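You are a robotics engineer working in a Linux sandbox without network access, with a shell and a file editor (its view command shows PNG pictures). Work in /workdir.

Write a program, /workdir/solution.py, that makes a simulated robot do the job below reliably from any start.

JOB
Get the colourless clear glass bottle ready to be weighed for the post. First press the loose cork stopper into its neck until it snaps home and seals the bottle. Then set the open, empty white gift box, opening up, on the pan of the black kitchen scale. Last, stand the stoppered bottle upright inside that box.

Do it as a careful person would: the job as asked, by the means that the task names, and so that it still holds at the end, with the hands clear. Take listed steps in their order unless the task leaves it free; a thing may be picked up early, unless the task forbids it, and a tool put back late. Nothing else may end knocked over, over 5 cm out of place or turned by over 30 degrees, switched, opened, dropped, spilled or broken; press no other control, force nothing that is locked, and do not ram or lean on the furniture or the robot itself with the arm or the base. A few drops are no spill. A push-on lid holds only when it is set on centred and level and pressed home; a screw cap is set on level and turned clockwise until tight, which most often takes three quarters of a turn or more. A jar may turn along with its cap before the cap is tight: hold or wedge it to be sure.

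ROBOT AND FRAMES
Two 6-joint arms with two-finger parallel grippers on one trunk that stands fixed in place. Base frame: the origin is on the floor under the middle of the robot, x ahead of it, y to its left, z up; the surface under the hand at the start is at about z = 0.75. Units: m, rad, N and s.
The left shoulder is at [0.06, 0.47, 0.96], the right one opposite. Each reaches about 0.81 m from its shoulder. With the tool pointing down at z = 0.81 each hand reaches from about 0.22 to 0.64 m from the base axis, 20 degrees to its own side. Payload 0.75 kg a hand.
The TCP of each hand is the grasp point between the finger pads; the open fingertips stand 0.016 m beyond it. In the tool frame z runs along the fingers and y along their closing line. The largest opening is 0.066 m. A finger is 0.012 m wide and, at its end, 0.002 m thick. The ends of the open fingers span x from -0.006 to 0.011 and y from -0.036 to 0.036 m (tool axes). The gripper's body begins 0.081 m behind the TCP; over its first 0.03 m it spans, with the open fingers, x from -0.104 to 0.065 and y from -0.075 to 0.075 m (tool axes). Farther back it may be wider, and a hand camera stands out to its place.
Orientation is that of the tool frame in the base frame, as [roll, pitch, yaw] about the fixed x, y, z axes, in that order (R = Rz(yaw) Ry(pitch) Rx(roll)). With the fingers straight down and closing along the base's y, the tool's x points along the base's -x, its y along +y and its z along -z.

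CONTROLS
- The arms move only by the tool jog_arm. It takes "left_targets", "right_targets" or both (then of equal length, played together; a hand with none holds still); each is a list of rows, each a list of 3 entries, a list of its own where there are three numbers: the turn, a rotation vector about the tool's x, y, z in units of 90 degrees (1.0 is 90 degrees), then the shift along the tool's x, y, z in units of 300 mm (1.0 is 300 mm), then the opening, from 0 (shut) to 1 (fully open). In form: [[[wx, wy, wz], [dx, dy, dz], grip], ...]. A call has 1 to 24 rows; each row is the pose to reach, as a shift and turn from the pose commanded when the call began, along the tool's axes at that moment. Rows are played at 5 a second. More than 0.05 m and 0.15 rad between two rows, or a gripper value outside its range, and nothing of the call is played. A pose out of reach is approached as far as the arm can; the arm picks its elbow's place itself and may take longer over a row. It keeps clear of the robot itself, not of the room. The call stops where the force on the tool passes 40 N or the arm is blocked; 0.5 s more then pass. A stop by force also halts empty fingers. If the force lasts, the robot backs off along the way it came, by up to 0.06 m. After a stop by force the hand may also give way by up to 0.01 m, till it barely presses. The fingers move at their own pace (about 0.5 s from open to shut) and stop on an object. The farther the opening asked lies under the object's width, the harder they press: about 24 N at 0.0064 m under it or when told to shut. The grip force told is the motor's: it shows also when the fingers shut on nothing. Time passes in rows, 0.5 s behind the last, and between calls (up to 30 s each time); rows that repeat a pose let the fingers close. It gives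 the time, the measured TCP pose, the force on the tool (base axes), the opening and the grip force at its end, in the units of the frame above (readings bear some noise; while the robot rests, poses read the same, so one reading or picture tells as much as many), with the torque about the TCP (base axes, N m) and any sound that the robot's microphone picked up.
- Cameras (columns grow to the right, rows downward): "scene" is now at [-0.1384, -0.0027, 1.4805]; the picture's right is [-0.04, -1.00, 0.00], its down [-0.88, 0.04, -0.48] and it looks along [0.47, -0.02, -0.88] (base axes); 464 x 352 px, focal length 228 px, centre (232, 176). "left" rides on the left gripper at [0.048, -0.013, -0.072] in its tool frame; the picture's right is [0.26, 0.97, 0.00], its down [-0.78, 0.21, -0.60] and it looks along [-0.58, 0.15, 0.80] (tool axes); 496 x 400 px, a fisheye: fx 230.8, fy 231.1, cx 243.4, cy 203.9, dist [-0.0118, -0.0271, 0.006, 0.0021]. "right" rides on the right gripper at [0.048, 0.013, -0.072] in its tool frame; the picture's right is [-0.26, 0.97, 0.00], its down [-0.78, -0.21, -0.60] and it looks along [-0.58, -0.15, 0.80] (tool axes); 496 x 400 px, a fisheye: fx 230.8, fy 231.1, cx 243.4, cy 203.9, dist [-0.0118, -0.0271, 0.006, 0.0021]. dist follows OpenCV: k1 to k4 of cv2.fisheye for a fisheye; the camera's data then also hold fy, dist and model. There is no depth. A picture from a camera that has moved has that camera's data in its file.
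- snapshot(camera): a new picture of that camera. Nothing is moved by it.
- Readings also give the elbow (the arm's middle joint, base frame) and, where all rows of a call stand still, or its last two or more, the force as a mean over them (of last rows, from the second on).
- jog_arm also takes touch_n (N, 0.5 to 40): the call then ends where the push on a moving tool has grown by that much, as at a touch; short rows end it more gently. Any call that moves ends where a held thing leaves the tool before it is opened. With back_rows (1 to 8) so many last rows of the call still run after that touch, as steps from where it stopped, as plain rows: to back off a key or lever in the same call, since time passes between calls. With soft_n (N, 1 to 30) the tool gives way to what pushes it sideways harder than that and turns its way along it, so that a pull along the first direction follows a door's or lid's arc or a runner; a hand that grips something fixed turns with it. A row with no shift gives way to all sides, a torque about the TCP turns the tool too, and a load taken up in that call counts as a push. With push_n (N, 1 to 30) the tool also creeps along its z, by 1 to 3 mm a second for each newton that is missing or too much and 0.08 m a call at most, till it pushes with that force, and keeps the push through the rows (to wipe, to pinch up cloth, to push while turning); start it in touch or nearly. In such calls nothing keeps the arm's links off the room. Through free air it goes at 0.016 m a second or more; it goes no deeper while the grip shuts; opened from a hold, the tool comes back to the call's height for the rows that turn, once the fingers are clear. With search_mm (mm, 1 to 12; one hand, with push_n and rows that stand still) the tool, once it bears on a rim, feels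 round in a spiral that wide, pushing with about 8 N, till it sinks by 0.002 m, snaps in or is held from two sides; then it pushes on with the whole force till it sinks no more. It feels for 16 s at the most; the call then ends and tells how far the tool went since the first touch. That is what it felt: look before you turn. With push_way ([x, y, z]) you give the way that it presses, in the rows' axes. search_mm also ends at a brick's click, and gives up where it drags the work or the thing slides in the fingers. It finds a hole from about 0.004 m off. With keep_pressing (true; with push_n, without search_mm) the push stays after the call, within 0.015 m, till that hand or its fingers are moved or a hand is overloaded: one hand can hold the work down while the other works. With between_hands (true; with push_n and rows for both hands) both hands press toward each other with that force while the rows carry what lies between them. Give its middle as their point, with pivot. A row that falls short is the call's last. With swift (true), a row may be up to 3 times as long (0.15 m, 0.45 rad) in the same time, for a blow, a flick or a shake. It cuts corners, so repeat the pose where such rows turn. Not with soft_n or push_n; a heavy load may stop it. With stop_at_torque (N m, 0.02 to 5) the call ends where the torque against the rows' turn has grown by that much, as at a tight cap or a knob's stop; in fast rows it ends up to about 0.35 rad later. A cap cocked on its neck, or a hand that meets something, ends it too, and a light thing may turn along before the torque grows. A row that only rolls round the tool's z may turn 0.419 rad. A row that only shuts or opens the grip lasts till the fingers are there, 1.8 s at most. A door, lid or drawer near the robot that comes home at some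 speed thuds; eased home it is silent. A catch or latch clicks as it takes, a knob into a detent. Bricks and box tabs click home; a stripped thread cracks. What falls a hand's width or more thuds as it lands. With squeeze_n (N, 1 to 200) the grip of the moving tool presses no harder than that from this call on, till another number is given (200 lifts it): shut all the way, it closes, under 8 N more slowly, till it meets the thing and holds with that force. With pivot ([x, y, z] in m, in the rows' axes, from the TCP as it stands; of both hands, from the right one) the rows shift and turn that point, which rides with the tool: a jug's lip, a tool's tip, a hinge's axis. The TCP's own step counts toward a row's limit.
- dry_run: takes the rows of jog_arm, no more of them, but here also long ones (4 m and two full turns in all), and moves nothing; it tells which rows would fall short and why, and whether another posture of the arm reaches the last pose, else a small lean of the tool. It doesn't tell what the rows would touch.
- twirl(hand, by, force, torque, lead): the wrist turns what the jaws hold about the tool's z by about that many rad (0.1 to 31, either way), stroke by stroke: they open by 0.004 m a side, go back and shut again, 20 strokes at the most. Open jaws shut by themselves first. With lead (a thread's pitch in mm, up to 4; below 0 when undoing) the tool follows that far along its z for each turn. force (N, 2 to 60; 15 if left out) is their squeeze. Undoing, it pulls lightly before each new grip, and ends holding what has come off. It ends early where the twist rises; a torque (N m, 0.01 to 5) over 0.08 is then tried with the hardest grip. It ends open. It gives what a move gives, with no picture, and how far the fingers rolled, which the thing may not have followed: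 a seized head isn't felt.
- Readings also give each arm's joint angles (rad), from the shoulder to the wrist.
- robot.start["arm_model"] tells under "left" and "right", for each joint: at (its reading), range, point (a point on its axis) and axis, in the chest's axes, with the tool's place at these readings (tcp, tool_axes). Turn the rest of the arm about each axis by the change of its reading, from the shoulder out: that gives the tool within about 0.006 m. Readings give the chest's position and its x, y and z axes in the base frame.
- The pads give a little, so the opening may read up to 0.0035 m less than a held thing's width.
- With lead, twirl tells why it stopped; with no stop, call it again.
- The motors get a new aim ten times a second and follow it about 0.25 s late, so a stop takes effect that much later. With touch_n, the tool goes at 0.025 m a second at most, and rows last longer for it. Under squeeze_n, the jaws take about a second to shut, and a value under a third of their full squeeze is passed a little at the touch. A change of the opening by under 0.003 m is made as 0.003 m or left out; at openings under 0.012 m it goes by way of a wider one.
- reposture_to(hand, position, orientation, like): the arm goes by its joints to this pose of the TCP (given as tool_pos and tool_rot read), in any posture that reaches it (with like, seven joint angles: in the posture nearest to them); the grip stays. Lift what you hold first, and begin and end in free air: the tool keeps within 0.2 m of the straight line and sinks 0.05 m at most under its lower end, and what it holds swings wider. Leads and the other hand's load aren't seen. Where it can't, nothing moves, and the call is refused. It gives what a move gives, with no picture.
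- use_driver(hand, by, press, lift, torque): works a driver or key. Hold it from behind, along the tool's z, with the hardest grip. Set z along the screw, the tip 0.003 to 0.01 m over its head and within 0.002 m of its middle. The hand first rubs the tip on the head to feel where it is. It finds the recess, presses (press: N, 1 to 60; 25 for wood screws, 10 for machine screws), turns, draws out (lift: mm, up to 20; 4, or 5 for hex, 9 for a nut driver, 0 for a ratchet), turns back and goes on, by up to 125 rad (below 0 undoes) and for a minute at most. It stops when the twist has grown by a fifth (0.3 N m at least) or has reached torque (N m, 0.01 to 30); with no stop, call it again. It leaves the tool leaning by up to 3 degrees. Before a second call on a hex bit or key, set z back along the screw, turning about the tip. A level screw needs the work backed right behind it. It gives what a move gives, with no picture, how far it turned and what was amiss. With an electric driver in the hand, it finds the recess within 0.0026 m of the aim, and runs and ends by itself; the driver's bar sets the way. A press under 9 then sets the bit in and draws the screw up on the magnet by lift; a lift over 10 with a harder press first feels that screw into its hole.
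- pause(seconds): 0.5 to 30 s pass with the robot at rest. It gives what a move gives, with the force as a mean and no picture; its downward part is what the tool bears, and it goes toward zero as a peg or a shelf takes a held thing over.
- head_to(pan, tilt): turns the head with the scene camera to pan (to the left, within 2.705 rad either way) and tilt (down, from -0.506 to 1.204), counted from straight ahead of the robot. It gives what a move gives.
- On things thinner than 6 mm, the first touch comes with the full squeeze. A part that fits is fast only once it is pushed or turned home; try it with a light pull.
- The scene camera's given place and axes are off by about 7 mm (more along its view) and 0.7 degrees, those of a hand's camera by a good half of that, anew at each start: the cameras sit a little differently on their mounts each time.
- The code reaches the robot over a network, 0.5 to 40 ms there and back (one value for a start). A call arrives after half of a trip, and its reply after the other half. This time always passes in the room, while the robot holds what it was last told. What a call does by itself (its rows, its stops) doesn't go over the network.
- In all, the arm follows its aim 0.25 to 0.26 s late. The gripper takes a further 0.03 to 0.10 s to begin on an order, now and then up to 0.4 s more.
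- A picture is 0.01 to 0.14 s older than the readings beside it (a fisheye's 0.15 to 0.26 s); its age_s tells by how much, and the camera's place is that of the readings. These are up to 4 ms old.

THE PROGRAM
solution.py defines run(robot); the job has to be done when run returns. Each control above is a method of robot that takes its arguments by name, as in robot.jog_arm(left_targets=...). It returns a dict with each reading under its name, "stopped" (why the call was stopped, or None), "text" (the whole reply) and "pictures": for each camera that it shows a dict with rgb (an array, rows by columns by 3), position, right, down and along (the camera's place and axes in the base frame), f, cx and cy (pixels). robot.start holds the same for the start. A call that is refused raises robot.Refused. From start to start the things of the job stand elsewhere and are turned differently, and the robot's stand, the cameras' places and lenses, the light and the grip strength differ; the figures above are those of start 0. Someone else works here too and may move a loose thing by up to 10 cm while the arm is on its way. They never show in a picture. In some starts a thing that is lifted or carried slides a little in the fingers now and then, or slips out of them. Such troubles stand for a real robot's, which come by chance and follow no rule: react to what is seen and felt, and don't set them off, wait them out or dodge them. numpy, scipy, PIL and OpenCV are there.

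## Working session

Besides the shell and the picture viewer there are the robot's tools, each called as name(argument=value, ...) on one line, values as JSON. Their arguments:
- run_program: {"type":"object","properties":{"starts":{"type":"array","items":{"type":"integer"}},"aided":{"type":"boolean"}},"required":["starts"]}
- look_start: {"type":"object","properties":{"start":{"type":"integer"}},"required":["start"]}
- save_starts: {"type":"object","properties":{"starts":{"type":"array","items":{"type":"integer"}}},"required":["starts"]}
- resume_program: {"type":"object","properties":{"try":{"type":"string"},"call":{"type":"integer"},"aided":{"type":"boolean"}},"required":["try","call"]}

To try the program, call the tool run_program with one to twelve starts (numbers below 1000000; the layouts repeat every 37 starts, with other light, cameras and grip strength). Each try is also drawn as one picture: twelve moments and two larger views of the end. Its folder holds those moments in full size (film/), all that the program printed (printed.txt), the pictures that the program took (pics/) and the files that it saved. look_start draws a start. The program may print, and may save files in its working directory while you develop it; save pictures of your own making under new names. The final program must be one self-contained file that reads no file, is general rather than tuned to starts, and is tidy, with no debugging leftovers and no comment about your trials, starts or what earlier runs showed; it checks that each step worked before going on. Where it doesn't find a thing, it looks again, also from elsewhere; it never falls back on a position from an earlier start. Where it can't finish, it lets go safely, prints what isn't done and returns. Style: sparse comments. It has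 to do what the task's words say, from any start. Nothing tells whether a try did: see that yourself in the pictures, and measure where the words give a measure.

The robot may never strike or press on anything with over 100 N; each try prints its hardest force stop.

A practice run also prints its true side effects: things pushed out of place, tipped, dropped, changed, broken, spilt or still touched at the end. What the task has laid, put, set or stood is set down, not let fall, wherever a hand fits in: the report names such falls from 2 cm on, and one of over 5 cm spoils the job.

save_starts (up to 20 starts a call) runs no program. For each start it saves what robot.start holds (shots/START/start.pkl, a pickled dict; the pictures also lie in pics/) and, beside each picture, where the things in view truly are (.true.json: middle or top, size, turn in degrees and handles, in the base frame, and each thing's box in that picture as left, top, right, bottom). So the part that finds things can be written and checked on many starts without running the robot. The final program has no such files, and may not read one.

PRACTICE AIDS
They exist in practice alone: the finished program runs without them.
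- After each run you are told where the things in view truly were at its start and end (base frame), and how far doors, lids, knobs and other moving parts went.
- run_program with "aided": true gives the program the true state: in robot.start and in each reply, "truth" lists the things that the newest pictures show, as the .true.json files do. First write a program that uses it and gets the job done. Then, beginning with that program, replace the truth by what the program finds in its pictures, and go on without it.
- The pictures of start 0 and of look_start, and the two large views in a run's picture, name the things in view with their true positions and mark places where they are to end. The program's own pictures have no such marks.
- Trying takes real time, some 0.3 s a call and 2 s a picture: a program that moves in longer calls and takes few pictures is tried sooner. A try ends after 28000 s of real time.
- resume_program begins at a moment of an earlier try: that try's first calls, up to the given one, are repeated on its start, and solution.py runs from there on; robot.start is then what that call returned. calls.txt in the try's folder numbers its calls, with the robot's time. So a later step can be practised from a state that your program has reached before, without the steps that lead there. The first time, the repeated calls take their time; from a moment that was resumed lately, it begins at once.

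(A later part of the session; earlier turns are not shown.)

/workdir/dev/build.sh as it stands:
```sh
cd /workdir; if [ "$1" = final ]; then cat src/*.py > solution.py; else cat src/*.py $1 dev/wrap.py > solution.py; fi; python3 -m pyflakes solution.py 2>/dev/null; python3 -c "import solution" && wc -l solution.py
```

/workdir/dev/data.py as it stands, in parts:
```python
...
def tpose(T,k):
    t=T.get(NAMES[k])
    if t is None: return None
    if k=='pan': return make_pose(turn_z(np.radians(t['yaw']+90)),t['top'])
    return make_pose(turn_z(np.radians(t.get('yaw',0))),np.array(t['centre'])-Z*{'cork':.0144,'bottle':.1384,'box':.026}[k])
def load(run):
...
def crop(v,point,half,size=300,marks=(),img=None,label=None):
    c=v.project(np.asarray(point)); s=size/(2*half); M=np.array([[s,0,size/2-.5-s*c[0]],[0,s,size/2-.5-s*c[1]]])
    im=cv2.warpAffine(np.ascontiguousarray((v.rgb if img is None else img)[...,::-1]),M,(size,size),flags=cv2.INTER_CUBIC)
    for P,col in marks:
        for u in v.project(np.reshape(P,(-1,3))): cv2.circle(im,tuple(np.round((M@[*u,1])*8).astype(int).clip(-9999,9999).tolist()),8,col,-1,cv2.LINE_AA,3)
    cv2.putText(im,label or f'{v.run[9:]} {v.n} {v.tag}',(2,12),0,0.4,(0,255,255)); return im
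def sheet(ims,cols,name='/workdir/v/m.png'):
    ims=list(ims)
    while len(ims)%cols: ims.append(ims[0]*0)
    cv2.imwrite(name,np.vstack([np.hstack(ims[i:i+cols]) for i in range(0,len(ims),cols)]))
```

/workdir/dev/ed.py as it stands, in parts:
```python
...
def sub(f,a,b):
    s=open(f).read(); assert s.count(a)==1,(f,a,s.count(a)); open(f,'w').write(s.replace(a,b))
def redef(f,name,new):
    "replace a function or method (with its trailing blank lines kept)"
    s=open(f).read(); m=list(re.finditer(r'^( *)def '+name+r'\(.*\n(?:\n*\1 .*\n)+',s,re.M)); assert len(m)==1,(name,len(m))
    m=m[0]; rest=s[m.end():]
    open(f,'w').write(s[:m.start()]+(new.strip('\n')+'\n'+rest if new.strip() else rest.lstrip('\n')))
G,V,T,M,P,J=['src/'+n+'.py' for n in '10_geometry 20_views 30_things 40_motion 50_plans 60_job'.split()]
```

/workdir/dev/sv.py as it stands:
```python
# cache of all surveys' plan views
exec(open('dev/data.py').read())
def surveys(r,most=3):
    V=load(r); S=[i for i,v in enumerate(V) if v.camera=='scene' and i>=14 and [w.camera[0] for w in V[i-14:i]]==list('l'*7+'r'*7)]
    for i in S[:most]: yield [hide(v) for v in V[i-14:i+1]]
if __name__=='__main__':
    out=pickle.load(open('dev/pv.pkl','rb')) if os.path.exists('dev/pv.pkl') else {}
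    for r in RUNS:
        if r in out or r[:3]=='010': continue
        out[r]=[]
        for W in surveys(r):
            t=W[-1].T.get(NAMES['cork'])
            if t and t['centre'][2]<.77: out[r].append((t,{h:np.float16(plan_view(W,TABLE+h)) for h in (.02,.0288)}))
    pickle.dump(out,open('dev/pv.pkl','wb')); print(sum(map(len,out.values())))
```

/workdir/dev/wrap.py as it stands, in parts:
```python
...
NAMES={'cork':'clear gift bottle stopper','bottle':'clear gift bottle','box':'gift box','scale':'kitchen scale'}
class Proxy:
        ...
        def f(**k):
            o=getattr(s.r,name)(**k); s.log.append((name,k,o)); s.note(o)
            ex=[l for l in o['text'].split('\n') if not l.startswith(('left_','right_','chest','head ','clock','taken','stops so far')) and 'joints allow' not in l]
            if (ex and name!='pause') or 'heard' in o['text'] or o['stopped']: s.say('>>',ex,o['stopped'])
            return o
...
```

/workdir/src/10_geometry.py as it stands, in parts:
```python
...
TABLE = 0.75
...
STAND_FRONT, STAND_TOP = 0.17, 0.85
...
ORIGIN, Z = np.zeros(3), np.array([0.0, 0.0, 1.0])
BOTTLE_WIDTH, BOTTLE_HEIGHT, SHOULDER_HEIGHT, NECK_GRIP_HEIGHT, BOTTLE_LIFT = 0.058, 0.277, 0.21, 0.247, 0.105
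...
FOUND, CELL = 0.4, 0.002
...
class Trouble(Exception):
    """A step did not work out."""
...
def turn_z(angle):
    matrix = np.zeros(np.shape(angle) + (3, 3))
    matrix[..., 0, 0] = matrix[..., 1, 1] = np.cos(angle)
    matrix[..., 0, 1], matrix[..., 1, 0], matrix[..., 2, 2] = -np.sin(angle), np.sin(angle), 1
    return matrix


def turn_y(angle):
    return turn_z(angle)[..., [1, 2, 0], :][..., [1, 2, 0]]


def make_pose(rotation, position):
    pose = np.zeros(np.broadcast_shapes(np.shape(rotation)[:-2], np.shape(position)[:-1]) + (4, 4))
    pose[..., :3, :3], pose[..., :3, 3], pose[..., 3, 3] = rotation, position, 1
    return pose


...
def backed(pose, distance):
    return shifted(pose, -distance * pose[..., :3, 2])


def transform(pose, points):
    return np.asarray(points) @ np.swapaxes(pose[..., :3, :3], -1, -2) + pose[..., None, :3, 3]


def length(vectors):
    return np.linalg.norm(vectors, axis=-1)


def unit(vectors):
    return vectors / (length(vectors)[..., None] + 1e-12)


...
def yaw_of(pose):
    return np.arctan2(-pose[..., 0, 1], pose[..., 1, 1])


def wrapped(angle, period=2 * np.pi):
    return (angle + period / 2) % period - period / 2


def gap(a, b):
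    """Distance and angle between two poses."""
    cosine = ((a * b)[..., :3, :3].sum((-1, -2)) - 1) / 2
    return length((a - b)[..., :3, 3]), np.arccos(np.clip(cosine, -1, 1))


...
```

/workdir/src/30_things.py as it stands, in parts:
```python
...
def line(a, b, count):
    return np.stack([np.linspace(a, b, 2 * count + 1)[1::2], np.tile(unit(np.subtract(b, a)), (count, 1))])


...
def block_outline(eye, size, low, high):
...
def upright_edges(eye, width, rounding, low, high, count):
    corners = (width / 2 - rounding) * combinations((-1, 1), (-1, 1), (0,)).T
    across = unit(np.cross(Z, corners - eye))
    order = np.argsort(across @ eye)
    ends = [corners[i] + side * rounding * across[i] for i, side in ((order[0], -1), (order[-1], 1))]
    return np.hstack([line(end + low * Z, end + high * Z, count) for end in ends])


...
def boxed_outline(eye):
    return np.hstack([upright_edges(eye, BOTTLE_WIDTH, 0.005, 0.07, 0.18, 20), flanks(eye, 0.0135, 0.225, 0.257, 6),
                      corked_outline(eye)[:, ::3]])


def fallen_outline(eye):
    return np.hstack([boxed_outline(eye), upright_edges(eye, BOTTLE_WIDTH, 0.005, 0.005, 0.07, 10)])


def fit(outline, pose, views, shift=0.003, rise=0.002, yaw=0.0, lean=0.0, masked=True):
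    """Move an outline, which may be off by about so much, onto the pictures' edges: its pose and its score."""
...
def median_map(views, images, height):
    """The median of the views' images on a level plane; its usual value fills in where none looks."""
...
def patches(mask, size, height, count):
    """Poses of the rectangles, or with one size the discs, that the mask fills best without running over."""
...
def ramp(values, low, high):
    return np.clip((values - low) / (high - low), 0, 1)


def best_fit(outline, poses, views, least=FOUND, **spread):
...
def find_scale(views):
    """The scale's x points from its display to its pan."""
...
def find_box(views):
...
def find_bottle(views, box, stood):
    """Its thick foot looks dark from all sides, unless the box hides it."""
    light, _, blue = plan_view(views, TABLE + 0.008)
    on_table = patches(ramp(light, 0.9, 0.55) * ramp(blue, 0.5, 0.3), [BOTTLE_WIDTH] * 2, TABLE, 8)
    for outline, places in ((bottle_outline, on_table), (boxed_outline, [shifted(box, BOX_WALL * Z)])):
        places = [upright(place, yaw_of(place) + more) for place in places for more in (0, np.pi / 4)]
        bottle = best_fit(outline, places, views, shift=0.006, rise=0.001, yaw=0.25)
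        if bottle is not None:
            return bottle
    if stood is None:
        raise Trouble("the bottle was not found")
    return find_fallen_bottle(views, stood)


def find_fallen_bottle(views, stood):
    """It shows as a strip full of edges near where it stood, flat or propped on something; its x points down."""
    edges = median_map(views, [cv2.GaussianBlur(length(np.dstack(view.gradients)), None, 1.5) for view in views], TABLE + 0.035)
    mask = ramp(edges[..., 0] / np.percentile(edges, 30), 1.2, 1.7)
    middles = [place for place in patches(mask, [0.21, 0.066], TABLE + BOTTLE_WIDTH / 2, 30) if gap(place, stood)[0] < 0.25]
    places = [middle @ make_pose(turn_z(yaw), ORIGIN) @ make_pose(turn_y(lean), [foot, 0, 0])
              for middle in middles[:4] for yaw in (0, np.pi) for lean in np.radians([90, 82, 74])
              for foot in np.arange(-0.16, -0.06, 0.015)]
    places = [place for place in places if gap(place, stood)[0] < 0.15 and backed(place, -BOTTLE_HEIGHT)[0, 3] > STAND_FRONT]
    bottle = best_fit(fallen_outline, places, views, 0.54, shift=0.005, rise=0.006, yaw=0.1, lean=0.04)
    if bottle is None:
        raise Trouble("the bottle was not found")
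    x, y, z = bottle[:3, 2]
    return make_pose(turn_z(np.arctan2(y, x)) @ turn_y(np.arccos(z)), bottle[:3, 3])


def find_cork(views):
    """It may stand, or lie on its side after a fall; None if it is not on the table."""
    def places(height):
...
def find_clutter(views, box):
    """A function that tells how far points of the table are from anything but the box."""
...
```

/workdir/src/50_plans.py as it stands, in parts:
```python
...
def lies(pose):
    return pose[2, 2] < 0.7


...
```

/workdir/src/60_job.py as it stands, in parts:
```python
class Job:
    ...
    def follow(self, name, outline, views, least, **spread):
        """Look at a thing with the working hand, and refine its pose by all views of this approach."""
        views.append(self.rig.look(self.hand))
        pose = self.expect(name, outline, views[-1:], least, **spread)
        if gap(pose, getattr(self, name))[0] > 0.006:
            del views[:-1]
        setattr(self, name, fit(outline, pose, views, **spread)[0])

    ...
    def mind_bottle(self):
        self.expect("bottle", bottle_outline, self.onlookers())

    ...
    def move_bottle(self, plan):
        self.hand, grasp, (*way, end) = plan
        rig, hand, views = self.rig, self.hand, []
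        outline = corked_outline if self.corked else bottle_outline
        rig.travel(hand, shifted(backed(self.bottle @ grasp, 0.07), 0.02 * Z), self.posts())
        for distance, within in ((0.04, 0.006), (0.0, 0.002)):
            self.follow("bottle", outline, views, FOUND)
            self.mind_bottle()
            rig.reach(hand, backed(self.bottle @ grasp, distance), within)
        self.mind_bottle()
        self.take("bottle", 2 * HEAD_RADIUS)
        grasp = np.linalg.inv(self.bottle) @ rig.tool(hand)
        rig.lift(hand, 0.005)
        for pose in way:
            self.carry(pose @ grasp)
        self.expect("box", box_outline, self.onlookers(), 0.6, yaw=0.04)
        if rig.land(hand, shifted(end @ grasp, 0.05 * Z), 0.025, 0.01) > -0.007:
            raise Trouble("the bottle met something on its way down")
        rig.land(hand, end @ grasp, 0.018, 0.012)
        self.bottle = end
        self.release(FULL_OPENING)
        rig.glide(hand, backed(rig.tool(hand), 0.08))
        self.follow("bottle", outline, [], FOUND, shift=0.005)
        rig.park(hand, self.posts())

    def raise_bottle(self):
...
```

```bash
cd /workdir && cat dev/wrap.py dev/sum.py dev/ed.py dev/data.py
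```

```text
import pickle, traceback, time, sys
NAMES={'cork':'clear gift bottle stopper','bottle':'clear gift bottle','box':'gift box','scale':'kitchen scale'}
class Proxy:
    def __init__(s,robot):
        s.r=robot; s.start=robot.start; s.Refused=robot.Refused; s.log=[('start',{},robot.start)]; s.f=open('dev.txt','w'); s.T={}; s.note(robot.start)
    def note(s,o):
        for t in o.get('truth',[]): s.T[t['name']+('_top' if 'top' in t else '')]=t
    def say(s,*a): print(f'[{len(s.log)-1}]',*[np.round(x,4).tolist() if isinstance(x,(np.ndarray,float,np.floating)) else x for x in a],file=s.f,flush=True)
    def __getattr__(s,name):
        def f(**k):
            o=getattr(s.r,name)(**k); s.log.append((name,k,o)); s.note(o)
            ex=[l for l in o['text'].split('\n') if not l.startswith(('left_','right_','chest','head ','clock','taken','stops so far')) and 'joints allow' not in l]
            if (ex and name!='pause') or 'heard' in o['text'] or o['stopped']: s.say('>>',ex,o['stopped'])
            return o
        return f
_run=run
def run(robot):
    D=Proxy(robot); G=globals()
    def after(owner,name,show):
        f=G[name] if owner is None else getattr(owner,name)
        def g(*a,**k):
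            r=f(*a,**k); show(r,*a); return r
        if owner is None: G[name]=g
        else: setattr(owner,name,g)
    def before(name):
        f=getattr(Job,name)
        def g(*a,**k):
            D.say('==',name,round(D.log[-1][2].get('clock',0))); return f(*a,**k)
        setattr(Job,name,g)
    def cal(r,*a): pickle.dump(r[0].__dict__,open('cal.pkl','wb')); D.say('calibrated',r[1])
    def fitted(r,outline,pose,views):
        who=sys._getframe(2).f_code.co_name
        if who in('best_fit','rough'): return
        n=outline.__name__[:-8]; t=D.T.get(NAMES.get(n,NAMES['bottle']),{})
        D.say(n,who,''.join(v.camera[0] for v in views),'s=%.2f'%r[1],r[0][:3,3],'d',np.round((r[0]-pose)[:3,3]*1e3,1),'%.0f'%np.degrees(gap(r[0],pose)[1]),t.get('centre',''),t.get('tilt',''))
    after(None,'calibrate',cal); after(None,'fit',fitted)
    for n in 'scale box bottle cork'.split(): after(None,'find_'+n,lambda r,*a,n=n:D.say('found',n,None if r is None else r[:3,3],None if r is None else round(np.degrees(np.arccos(min(1,r[2,2])))),D.T.get(NAMES[n],{}).get('centre','')))
    for n in 'cork press box relay bottle'.split(): after(None,'plan_'+n,lambda r,*a,n=n:r and sys._getframe(2).f_code.co_name!='plan_relay' and D.say('plan',n,r[0],round(np.degrees(r[1] if n=='press' else np.arccos(min(1,-r[1][2,2]))))))
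    def st(n):
        def show(r,rig,h,*a):
            if n!='bend' or sys._getframe(2).f_code.co_name not in('settle','lower'): D.say(n,h[0],rig.tool(h)[:3,3],'ld',np.round((rig.commanded[h]-rig.read_pose(h))[:3,3]*1e3).astype(int),'F',np.round(rig.reading[h+'_contact_force']).astype(int),rig.width(h),'' if r is None else r)
        return show
    for n in 'grip settle sink bend reach'.split(): after(Rig,n,st(n))
    def sc(r,j,v):
        if not r: D.say('>> cork unseen')
        c=j.rig.tool(j.hand)@j.cork_in_hand; t=D.T.get(NAMES['cork']); b=D.T.get(NAMES['bottle'])
        D.say('held',np.round(j.cork_in_hand[:3,3]*1e3,1),np.round(np.degrees(np.arcsin(-j.cork_in_hand[:2,2]))),'tip',np.round((c[:3,3]-j.mouth())*1e3,1),'mid',np.round((c[:3,3]+.0144*c[:3,2]-j.mouth())*1e3,1),*(['true',np.round((np.subtract(t['centre'],b['centre'])-.1384*Z)*1e3),t['tilt']] if t else []))
    after(Job,'sight_cork',sc)
    after(Job,'try_neck',lambda r,*a:D.say('TRY',r))
    for n in 'look_around withdraw put_back pick_cork insert_cork press_cork move_box move_bottle inspect'.split(): before(n)
    Trouble.__init__=lambda s,*a:D.say('TROUBLE',*a)
    try: _run(D)
    except Exception as e: print("CRASH",repr(e)); D.say('CRASH',traceback.format_exc())
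    finally: pickle.dump(D.log,open('log.pkl','wb'))
import sys,re,glob,collections
for f in sorted(glob.glob(f'/workdir/runs/{sys.argv[1]}*/dev.txt')):
    L=open(f).read().split('\n'); S=collections.defaultdict(list); ev=[]
    for l in L:
        m=re.match(r'\[\d+\] (\w+) (expect|sight_cork) (\w+) s=([-\d.na]+)',l)
        if m: S[m[1]+('' if len(m[3])==1 else str(len(m[3])))].append(float(m[4]))
        if 'TRY' in l: ev.append('IN' if 'True' in l else 'miss')
        elif 'plan ' in l: w=l.split(); ev.append(w[2]+':'+w[3][0]+w[4])
        elif 'snap' in l and '>>' in l: ev.append('snap'+re.search(r'ld \[.*, (-?\d+)\] F',L[L.index(l)+1]+' ld [0, 0] F'*('ld' not in L[L.index(l)+1]))[1])
        elif any(k in l for k in('TROUBLE','>>','CRASH')) and ">> ['stopped" not in l and 'stops so far' not in l: ev.append(l[:110])
    print(f.split('/')[-2],' '.join(ev)[:900]); print('     min',' '.join(f'{k} {min(v):.2f}' for k,v in S.items()))
import os,re; os.chdir('/workdir')
def sub(f,a,b):
    s=open(f).read(); assert s.count(a)==1,(f,a,s.count(a)); open(f,'w').write(s.replace(a,b))
def redef(f,name,new):
    "replace a function or method (with its trailing blank lines kept)"
    s=open(f).read(); m=list(re.finditer(r'^( *)def '+name+r'\(.*\n(?:\n*\1 .*\n)+',s,re.M)); assert len(m)==1,(name,len(m))
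    m=m[0]; rest=s[m.end():]
    open(f,'w').write(s[:m.start()]+(new.strip('\n')+'\n'+rest if new.strip() else rest.lstrip('\n')))
G,V,T,M,P,J=['src/'+n+'.py' for n in '10_geometry 20_views 30_things 40_motion 50_plans 60_job'.split()]
import pickle,re,glob,sys,time,os
for _f in 'src/10_geometry.py src/20_views.py src/30_things.py src/40_motion.py src/50_plans.py'.split():
    if os.path.exists('/workdir/'+_f): exec(compile(open('/workdir/'+_f).read(),_f,'exec'))
np.set_printoptions(precision=1,suppress=True,linewidth=200)
NAMES={'cork':'clear gift bottle stopper','bottle':'clear gift bottle','box':'gift box','pan':'kitchen scale pan_top'}
def tpose(T,k):
    t=T.get(NAMES[k])
    if t is None: return None
    if k=='pan': return make_pose(turn_z(np.radians(t['yaw']+90)),t['top'])
    return make_pose(turn_z(np.radians(t.get('yaw',0))),np.array(t['centre'])-Z*{'cork':.0144,'bottle':.1384,'box':.026}[k])
def load(run):
    "views of a run; each has .n (call), .tag, .T (truth so far), .width"
    L=pickle.load(open(f'/workdir/runs/{run}/log.pkl','rb')); cal=Calibration(); cal.__dict__=pickle.load(open(f'/workdir/runs/{run}/cal.pkl','rb'))
    tags={}
    for l in open(f'/workdir/runs/{run}/dev.txt'):
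        m=re.match(r'\[(\d+)\] (\w+)',l)
        if m: tags.setdefault(int(m[1]),m[2])
    T={}; V=[]; last=None; tag='survey'
    for i,(n,k,o) in enumerate(L):
        for t in o.get('truth',[]): T[t['name']+('_top' if 'top' in t else '')]=t
        if 'left_tool_pos' in o: last=o
        if i in tags and tags[i]!='calibrated': tag=tags[i]
        if n=='snapshot':
            c=k['camera']; tool=None if c=='scene' else make_pose(Rotation.from_euler('xyz',last[c+'_tool_rot']).as_matrix(),last[c+'_tool_pos'])
            v=View(c,o['pictures'][c],tool); v.pose=cal.camera_pose(v); v.n=i; v.tag=tag; v.T=dict(T); v.run=run; v.reading=last
            if tool is not None: v.hand=cal.correction(c,v.joints)@tool
            V.append(v)
    for h in HANDS:
        free,_=find_fingers([v for v in V[:15] if v.camera==h])
        for v in V:
            if v.camera==h: v.free=free
    return V
def hide(v):
    for h in HANDS:
        if h!=v.camera:
            P=make_pose(Rotation.from_euler('xyz',v.reading[h+'_tool_rot']).as_matrix(),v.reading[h+'_tool_pos']); v.hide(*arm_balls(h,P,inverse(h,P)))
    return v
RUNS=[os.path.basename(os.path.dirname(f)) for f in sorted(glob.glob('/workdir/runs/*/cal.pkl'))]
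def crop(v,point,half,size=300,marks=(),img=None,label=None):
    c=v.project(np.asarray(point)); s=size/(2*half); M=np.array([[s,0,size/2-.5-s*c[0]],[0,s,size/2-.5-s*c[1]]])
    im=cv2.warpAffine(np.ascontiguousarray((v.rgb if img is None else img)[...,::-1]),M,(size,size),flags=cv2.INTER_CUBIC)
    for P,col in marks:
        for u in v.project(np.reshape(P,(-1,3))): cv2.circle(im,tuple(np.round((M@[*u,1])*8).astype(int).clip(-9999,9999).tolist()),8,col,-1,cv2.LINE_AA,3)
    cv2.putText(im,label or f'{v.run[9:]} {v.n} {v.tag}',(2,12),0,0.4,(0,255,255)); return im
def sheet(ims,cols,name='/workdir/v/m.png'):
    ims=list(ims)
    while len(ims)%cols: ims.append(ims[0]*0)
    cv2.imwrite(name,np.vstack([np.hstack(ims[i:i+cols]) for i in range(0,len(ims),cols)]))
```

```bash
cd /workdir && cat > dev/t1.py <<'E'
from sv import *
ims=[]
for s in (7,13,16):
    S=list(surveys(f'016_start{s}',3)); W=S[1]; c=np.array(W[-1].T[NAMES['cork']]['centre']); m=np.array(W[-1].T[NAMES['bottle']]['centre']); z=unit(c-m)
    B=make_pose(turn_z(np.arctan2(z[1],z[0]))@turn_y(np.arccos(z[2])),m-.1384*z)
    stood=tpose(S[0][-1].T,'bottle')
    print(s,'foot',B[:3,3]*1e3,'dir',np.degrees(np.arctan2(z[1],z[0])),'lean',np.degrees(np.arccos(z[2])),'stood',stood[:3,3]*1e3)
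    for W in S[1:2]:
        edges = median_map(W, [cv2.GaussianBlur(length(np.dstack(view.gradients)), None, 1.5) for view in W], TABLE + 0.035)
        mask = ramp(edges[..., 0] / np.percentile(edges, 30), 1.2, 1.7)
        P=[p for p in patches(mask, [0.21, 0.066], TABLE + BOTTLE_WIDTH / 2, 30) if gap(p, stood)[0] < 0.25]
        mid=backed(B,-.105)
        for p in P[:4]: print('   ',(p-mid)[:3,3]@B[:3,:3]*1e3,round(np.degrees(wrapped(yaw_of(p)-np.arctan2(z[1],z[0]),np.pi))))
        print('   true fit',fit(fallen_outline,B,W,shift=0.005, rise=0.006, yaw=0.1, lean=0.04)[1])
        ims.append(cv2.cvtColor(np.uint8(mask[::-1,::-1]*255),cv2.COLOR_GRAY2BGR))
sheet(ims,3)
E
cd dev && time python3 t1.py
```

```text
Traceback (most recent call last):
  File "/workdir/dev/t1.py", line 1, in <module>
    from sv import *
  File "/workdir/dev/sv.py", line 2, in <module>
    exec(open('dev/data.py').read())
         ~~~~^^^^^^^^^^^^^^^
FileNotFoundError: [Errno 2] No such file or directory: 'dev/data.py'

real	0m0.041s
user	0m0.031s
sys	0m0.004s
```

```bash
cd /workdir && time python3 dev/t1.py
```

```text
7 foot [406.8 201.7 779. ] dir 79.91940201245767 lean 90.0 stood [403.  152.  749.6]
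    [ -0.  215.2 -41.4] 10
    [  0.  -27.   58.5] 16
    [  -0.  -222.4  -69.3] 82
    [  -0.   -48.9 -384.5] -80
   true fit 0.7132320054695992
13 foot [379.3 115.  779. ] dir 98.01123161285601 lean 90.0 stood [311.   52.  749.6]
    [  -0.   148.6 -319.3] -8
    [  -0.   154.2 -358.9] -2
    [  -0.    77.9 -333.3] -14
    [  -0.     7.5 -306.9] 82
   true fit 0.6828963069534509
16 foot [348.7  43.  779. ] dir 108.83375291265884 lean 90.0 stood [265.   31.  749.6]
    [  -0.   105.3 -281.5] -19
    [  0.  -18.7  88.3] 17
    [  -0.    27.8 -320.6] -31
    [  0.  -11.5 135.1] -1
   true fit 0.6851487904426633
real	0m9.845s
user	0m9.936s
sys	0m0.808s
```

View /workdir/v/m.png

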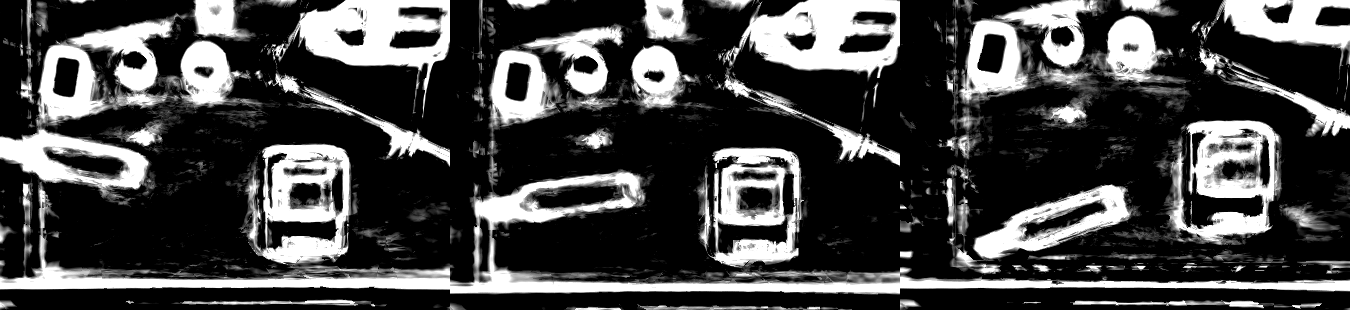

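```bash
cd /workdir && python3 - <<'E'
s=open('dev/t1.py').read()
s=s.replace("        P=[p","        mask = cv2.morphologyEx(mask, cv2.MORPH_CLOSE, cv2.getStructuringElement(cv2.MORPH_ELLIPSE,(21,21)))\n        P=[p").replace("[0.21, 0.066]","[0.23, 0.08]").replace("1.2, 1.7","1.4, 1.8")
open('dev/t1.py','w').write(s)
E
time python3 dev/t1.py
```

```text
7 foot [406.8 201.7 779. ] dir 79.91940201245767 lean 90.0 stood [403.  152.  749.6]
    [  -0.    -1.5 -380.7] 88
    [  -0.  -222.6  -59.1] -68
    [  -0.  -233.  -197.4] 88
    [ 0.  -4.4 82.9] 4
   true fit 0.7132320054695992
13 foot [379.3 115.  779. ] dir 98.01123161285601 lean 90.0 stood [311.   52.  749.6]
    [  -0.    -3.6 -356.9] -8
    [  -0.    71.8 -390.7] 82
    [  -0.    55.3 -288. ] 76
    [-0.  -1.2 -1.1] -2
   true fit 0.6828963069534509
16 foot [348.7  43.  779. ] dir 108.83375291265884 lean 90.0 stood [265.   31.  749.6]
    [-0.  -7.3 -7.1] -1
    [ -0.   -7.6 -55.8] -1
    [  0.    6.3 126.4] 11
    [ 0.  -7.  41.6] -1
   true fit 0.6851487904426633
real	0m13.095s
user	0m12.722s
sys	0m1.172s
```

```bash
cd /workdir && cat > /tmp/e.py <<'E'
exec(open('dev/ed.py').read())
redef(T,'find_fallen_bottle','''
def find_fallen_bottle(views, stood):
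    """It shows as a strip framed by edges near where it stood, flat or propped on something; its x points down."""
    strengths = [cv2.GaussianBlur(length(np.dstack(view.gradients)), None, 1.5) for view in views]
    edges = median_map(views, strengths, TABLE + 0.035)[..., 0]
    mask = cv2.morphologyEx(ramp(edges / np.percentile(edges, 30), 1.4, 1.8), cv2.MORPH_CLOSE,
                            cv2.getStructuringElement(cv2.MORPH_ELLIPSE, (21, 21)))
    strips = [strip for strip in patches(mask, [0.23, 0.08], TABLE + BOTTLE_WIDTH / 2, 30) if gap(strip, stood)[0] < 0.27]
    places = [strip @ make_pose(turn_z(yaw), ORIGIN) @ make_pose(turn_y(lean), [foot, 0, 0])
              for strip in strips[:7] for yaw in (0, np.pi) for lean in np.radians([90, 82, 74])
              for foot in np.arange(-0.22, -0.03, 0.015)]
    places = [place for place in places if gap(place, stood)[0] < 0.13 and backed(place, -BOTTLE_HEIGHT)[0, 3] > STAND_FRONT]
    bottle = best_fit(fallen_outline, places, views, 0.54, shift=0.005, rise=0.006, yaw=0.1, lean=0.04)
    if bottle is None:
        raise Trouble("the bottle was not found")
    x, y, z = bottle[:3, 2]
    return make_pose(turn_z(np.arctan2(y, x)) @ turn_y(np.arccos(z)), bottle[:3, 3])
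''')
E
python3 /tmp/e.py; cat > dev/t1.py <<'E'
from sv import *
exec(open('src/60_job.py').read())
class J(Job):
    def __init__(s): pass
    def move_bottle(s,plan): print('   plan',plan[0],round(np.degrees(np.arccos(-plan[1][2,2]))),plan[2][-1][:2,3]*1e3)
for s in (7,13,16):
    S=list(surveys(f'016_start{s}',3)); W=S[1]; c=np.array(W[-1].T[NAMES['cork']]['centre']); m=np.array(W[-1].T[NAMES['bottle']]['centre']); z=unit(c-m)
    F=B=make_pose(turn_z(np.arctan2(z[1],z[0]))@turn_y(np.pi/2),m-.1384*z)
    for W in S[1:]:
        t=time.time()
        try: F=find_fallen_bottle(W,tpose(S[0][-1].T,'bottle')); print(s,(backed(F,-.25)-backed(B,-.25))[:3,3]@B[:3,:3]*1e3,'%.2f t%.0f'%(fit(fallen_outline,F,W)[1],time.time()-t),'mind %.2f'%fit(bottle_outline,F,W[-2:])[1],flush=True)
        except Trouble as e: print(e)
    j=J(); j.bottle=F; j.box=find_box(W); j.scale=find_scale(W); j.clutter=find_clutter(W,j.box)
    try: j.raise_bottle()
    except Trouble as e: print(e)
v=[v for v in load('016_start16') if v.n==262][0]; eye=(np.linalg.inv(F)@v.pose)[:3,3]; print(eye*1e3,[round(float(fit(f,F,[v])[1]),2) for f in (corked_outline,boxed_outline,fallen_outline,bottle_outline)])
ims=[crop(v,backed(F,-.27)[:3,3],h,400,[(transform(F,f(eye)[0]),(0,255,0))]) for h,f in ((70,corked_outline),(170,fallen_outline))]
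sheet(ims,2)
E
time python3 dev/t1.py
```

```text
7 [ 3.9 -8.8 17.5] 0.75 t48 mind 0.58
7 [ 3.2 -8.7 16.3] 0.76 t30 mind 0.58
   plan left 50 [410.  60.]
13 [ 2.  -1.4 13.1] 0.68 t56 mind 0.64
13 [-0.9 -0.5  0.8] 0.67 t43 mind 0.48
   plan left 50 [380.  30.]
16 [-0.5 -8.3 -2.9] 0.71 t89 mind 0.61
16 [ 0.1 -8.3 -2.5] 0.73 t81 mind 0.64
   plan left 80 [380. -30.]
[-172.6  -12.5  226.1] [0.68, 0.78, 0.78, 0.57]
real	6m13.842s
user	11m49.137s
sys	0m1.223s
```

```bash
cd /workdir && cat > dev/t2.py <<'E'
from sv import *
for s in (7,13,16):
    S=list(surveys(f'016_start{s}',3)); W=S[1]; c=np.array(W[-1].T[NAMES['cork']]['centre']); m=np.array(W[-1].T[NAMES['bottle']]['centre']); z=unit(c-m)
    B=make_pose(turn_z(np.arctan2(z[1],z[0]))@turn_y(np.pi/2),c-.2745*z)
    for W in S[1:]:
        out=[]
        for d in (-.02,-.01,0,.01,.02):
            F=best_fit(corked_outline,[backed(B,d+e) for e in (-.015,0,.015)],W,0.3,rise=.006)
            out.append(None if F is None else np.round((backed(F,-.27)-backed(B,-.27))[:3,3]@B[:3,:3]*1e3).tolist())
        print(s,out,fit(corked_outline,F,W)[1] if F is not None else '')
E
time python3 dev/t2.py
```

```text
7 [[-2.0, -6.0, 2.0], [-3.0, -6.0, 1.0], [-3.0, -6.0, 1.0], [-3.0, -6.0, 1.0], [-3.0, -6.0, 1.0]] 0.6930819431696555
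7 [[-3.0, -6.0, 1.0], [-3.0, -6.0, 1.0], [-4.0, -6.0, 1.0], [-4.0, -5.0, 1.0], [-5.0, -5.0, -1.0]] 0.7148284292118006
13 [[-2.0, 1.0, 0.0], [-1.0, 1.0, 0.0], [-2.0, 1.0, -0.0], [-3.0, 2.0, -1.0], [-3.0, 2.0, -1.0]] 0.35830292255759566
13 [[-0.0, -0.0, 1.0], [-0.0, 0.0, 1.0], [-0.0, 0.0, 1.0], [0.0, -1.0, 1.0], [0.0, -0.0, 1.0]] 0.3760295674614054
16 [None, None, None, None, None] 
16 [None, None, [-9.0, -1.0, -7.0], None, None] 
real	0m47.081s
user	1m20.004s
sys	0m1.210s
```

View /workdir/v/m.png

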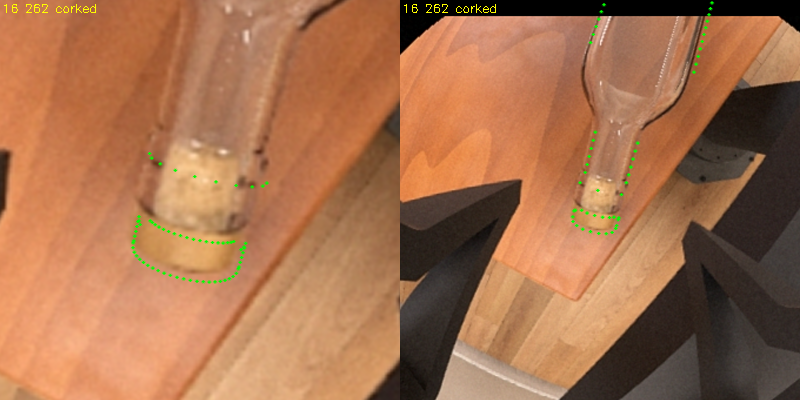

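```bash
cd /workdir && cat > /tmp/e.py <<'E'
exec(open('dev/ed.py').read())
sub(T,'''        raise Trouble("the bottle was not found")
    x, y, z = bottle[:3, 2]
''','''        raise Trouble("the bottle was not found")
    bottle = best_fit(fallen_outline, [backed(bottle, along) for along in np.linspace(-0.02, 0.02, 9)], views, 0, lean=0.01)
    x, y, z = bottle[:3, 2]
''')
sub(J,'''            self.follow("bottle", outline, views, FOUND)
            self.mind_bottle()
''','''            self.follow("bottle", outline, views, FOUND, rise=0.006 if lies(self.bottle) else 0.002)
            self.mind_bottle()
''')
E
python3 /tmp/e.py; sh dev/build.sh; time python3 dev/t1.py
```

```text
1423 solution.py
7 [ 4.3 -9.  17.6] 0.75 t67 mind 0.58
7 [ 2.5 -8.4 15.5] 0.76 t41 mind 0.57
   plan left 50 [410.  60.]
13 [ 2.1 -1.3 12.6] 0.68 t68 mind 0.64
13 [-0.6 -0.3  1.2] 0.68 t47 mind 0.48
   plan left 50 [380.  30.]
16 [-0.  -8.3 -2.6] 0.70 t97 mind 0.60
16 [ 0.  -8.3 -2.7] 0.73 t81 mind 0.64
   plan left 80 [380. -30.]
[-172.5  -12.5  226.4] [0.68, 0.78, 0.78, 0.56]
real	7m10.950s
user	11m33.332s
sys	0m1.934s
```

```bash
cd /workdir && cat > /tmp/e.py <<'E'
exec(open('dev/ed.py').read())
sub(T,'''    bottle = best_fit(fallen_outline, [backed(bottle, along) for along in np.linspace(-0.02, 0.02, 9)], views, 0, lean=0.01)
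''','')
E
python3 /tmp/e.py; cat > dev/t2.py <<'E'
from sv import *
def shoulders(eye,a,b,n=10):
    across=unit(np.cross(Z,eye))
    return np.hstack([line(s*a[0]*across+a[1]*Z,s*b[0]*across+b[1]*Z,n) for s in (-1,1)])
O={'old':fallen_outline,'foot':lambda e:np.hstack([fallen_outline(e),block_outline(e,[BOTTLE_WIDTH]*2,0,0)[:,::2]]),
   'sh':lambda e:np.hstack([fallen_outline(e),shoulders(e,(.029,.195),(.0135,.218))])}
for s in (7,13,16):
    S=list(surveys(f'016_start{s}',3)); W=S[1]; c=np.array(W[-1].T[NAMES['cork']]['centre']); m=np.array(W[-1].T[NAMES['bottle']]['centre']); z=unit(c-m)
    B=make_pose(turn_z(np.arctan2(z[1],z[0]))@turn_y(np.pi/2),c-.2745*z)
    for W in S[1:]:
      for k,o in O.items():
        out=[]
        for d in (-.03,-.015,0,.015,.03):
            F,sc=fit(o,backed(B,d),W,shift=0.005, rise=0.006, yaw=0.1, lean=0.04); F,sc=fit(o,F,W,shift=0.005, rise=0.006, yaw=0.1, lean=0.04)
            out.append('%4.0f:%.2f'%((backed(F,-.27)-backed(B,-.27))[:3,3]@B[:3,2]*1e3,sc))
        print(s,k,*out)
E
time python3 dev/t2.py
```

```text
7 old   17:0.75   15:0.76    4:0.73    2:0.72  -32:0.49
7 foot   11:0.67   10:0.67    2:0.63    2:0.63  -33:0.35
7 sh   16:0.66   15:0.66    3:0.64    2:0.64  -32:0.42
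7 old   18:0.74   16:0.77    4:0.75    3:0.75  -31:0.51
7 foot   12:0.66   12:0.66    2:0.64    2:0.64  -31:0.35
7 sh   17:0.68   15:0.69    4:0.67    2:0.66  -32:0.44
13 old   26:0.65   13:0.69    1:0.69   -1:0.68  -35:0.49
13 foot    1:0.57    4:0.59    0:0.58    0:0.58  -36:0.34
13 sh   26:0.61   12:0.64   11:0.64    0:0.61  -35:0.42
13 old   26:0.63   12:0.68    1:0.69   -0:0.69  -33:0.49
13 foot    0:0.58    0:0.57    0:0.59   -0:0.59  -40:0.35
13 sh   25:0.58   12:0.63    2:0.63    1:0.63  -33:0.43
16 old   26:0.65    8:0.71    8:0.70   -3:0.71  -21:0.56
16 foot    8:0.55    7:0.60   -1:0.62   -1:0.61   -4:0.54
16 sh   23:0.59    7:0.65    6:0.66    6:0.64  -23:0.47
16 old   25:0.65    9:0.71    8:0.71   -3:0.72  -24:0.58
16 foot    7:0.56   -1:0.61   -1:0.63   -1:0.62   -3:0.56
16 sh   24:0.60    7:0.66    8:0.66    6:0.65  -26:0.50
real	1m18.541s
user	2m8.912s
sys	0m1.291s
```

```bash
cd /workdir && cat > /tmp/e.py <<'E'
exec(open('dev/ed.py').read())
redef(T,'fallen_outline','''
def fallen_outline(eye):
    return np.hstack([boxed_outline(eye), upright_edges(eye, BOTTLE_WIDTH, 0.005, 0.005, 0.07, 10),
                      block_outline(eye, [BOTTLE_WIDTH] * 2, 0, 0)[:, ::2]])
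''')
sub(T,'places, views, 0.54, shift','places, views, 0.48, shift')
E
python3 /tmp/e.py; sh dev/build.sh
```

```text
1423 solution.py
```

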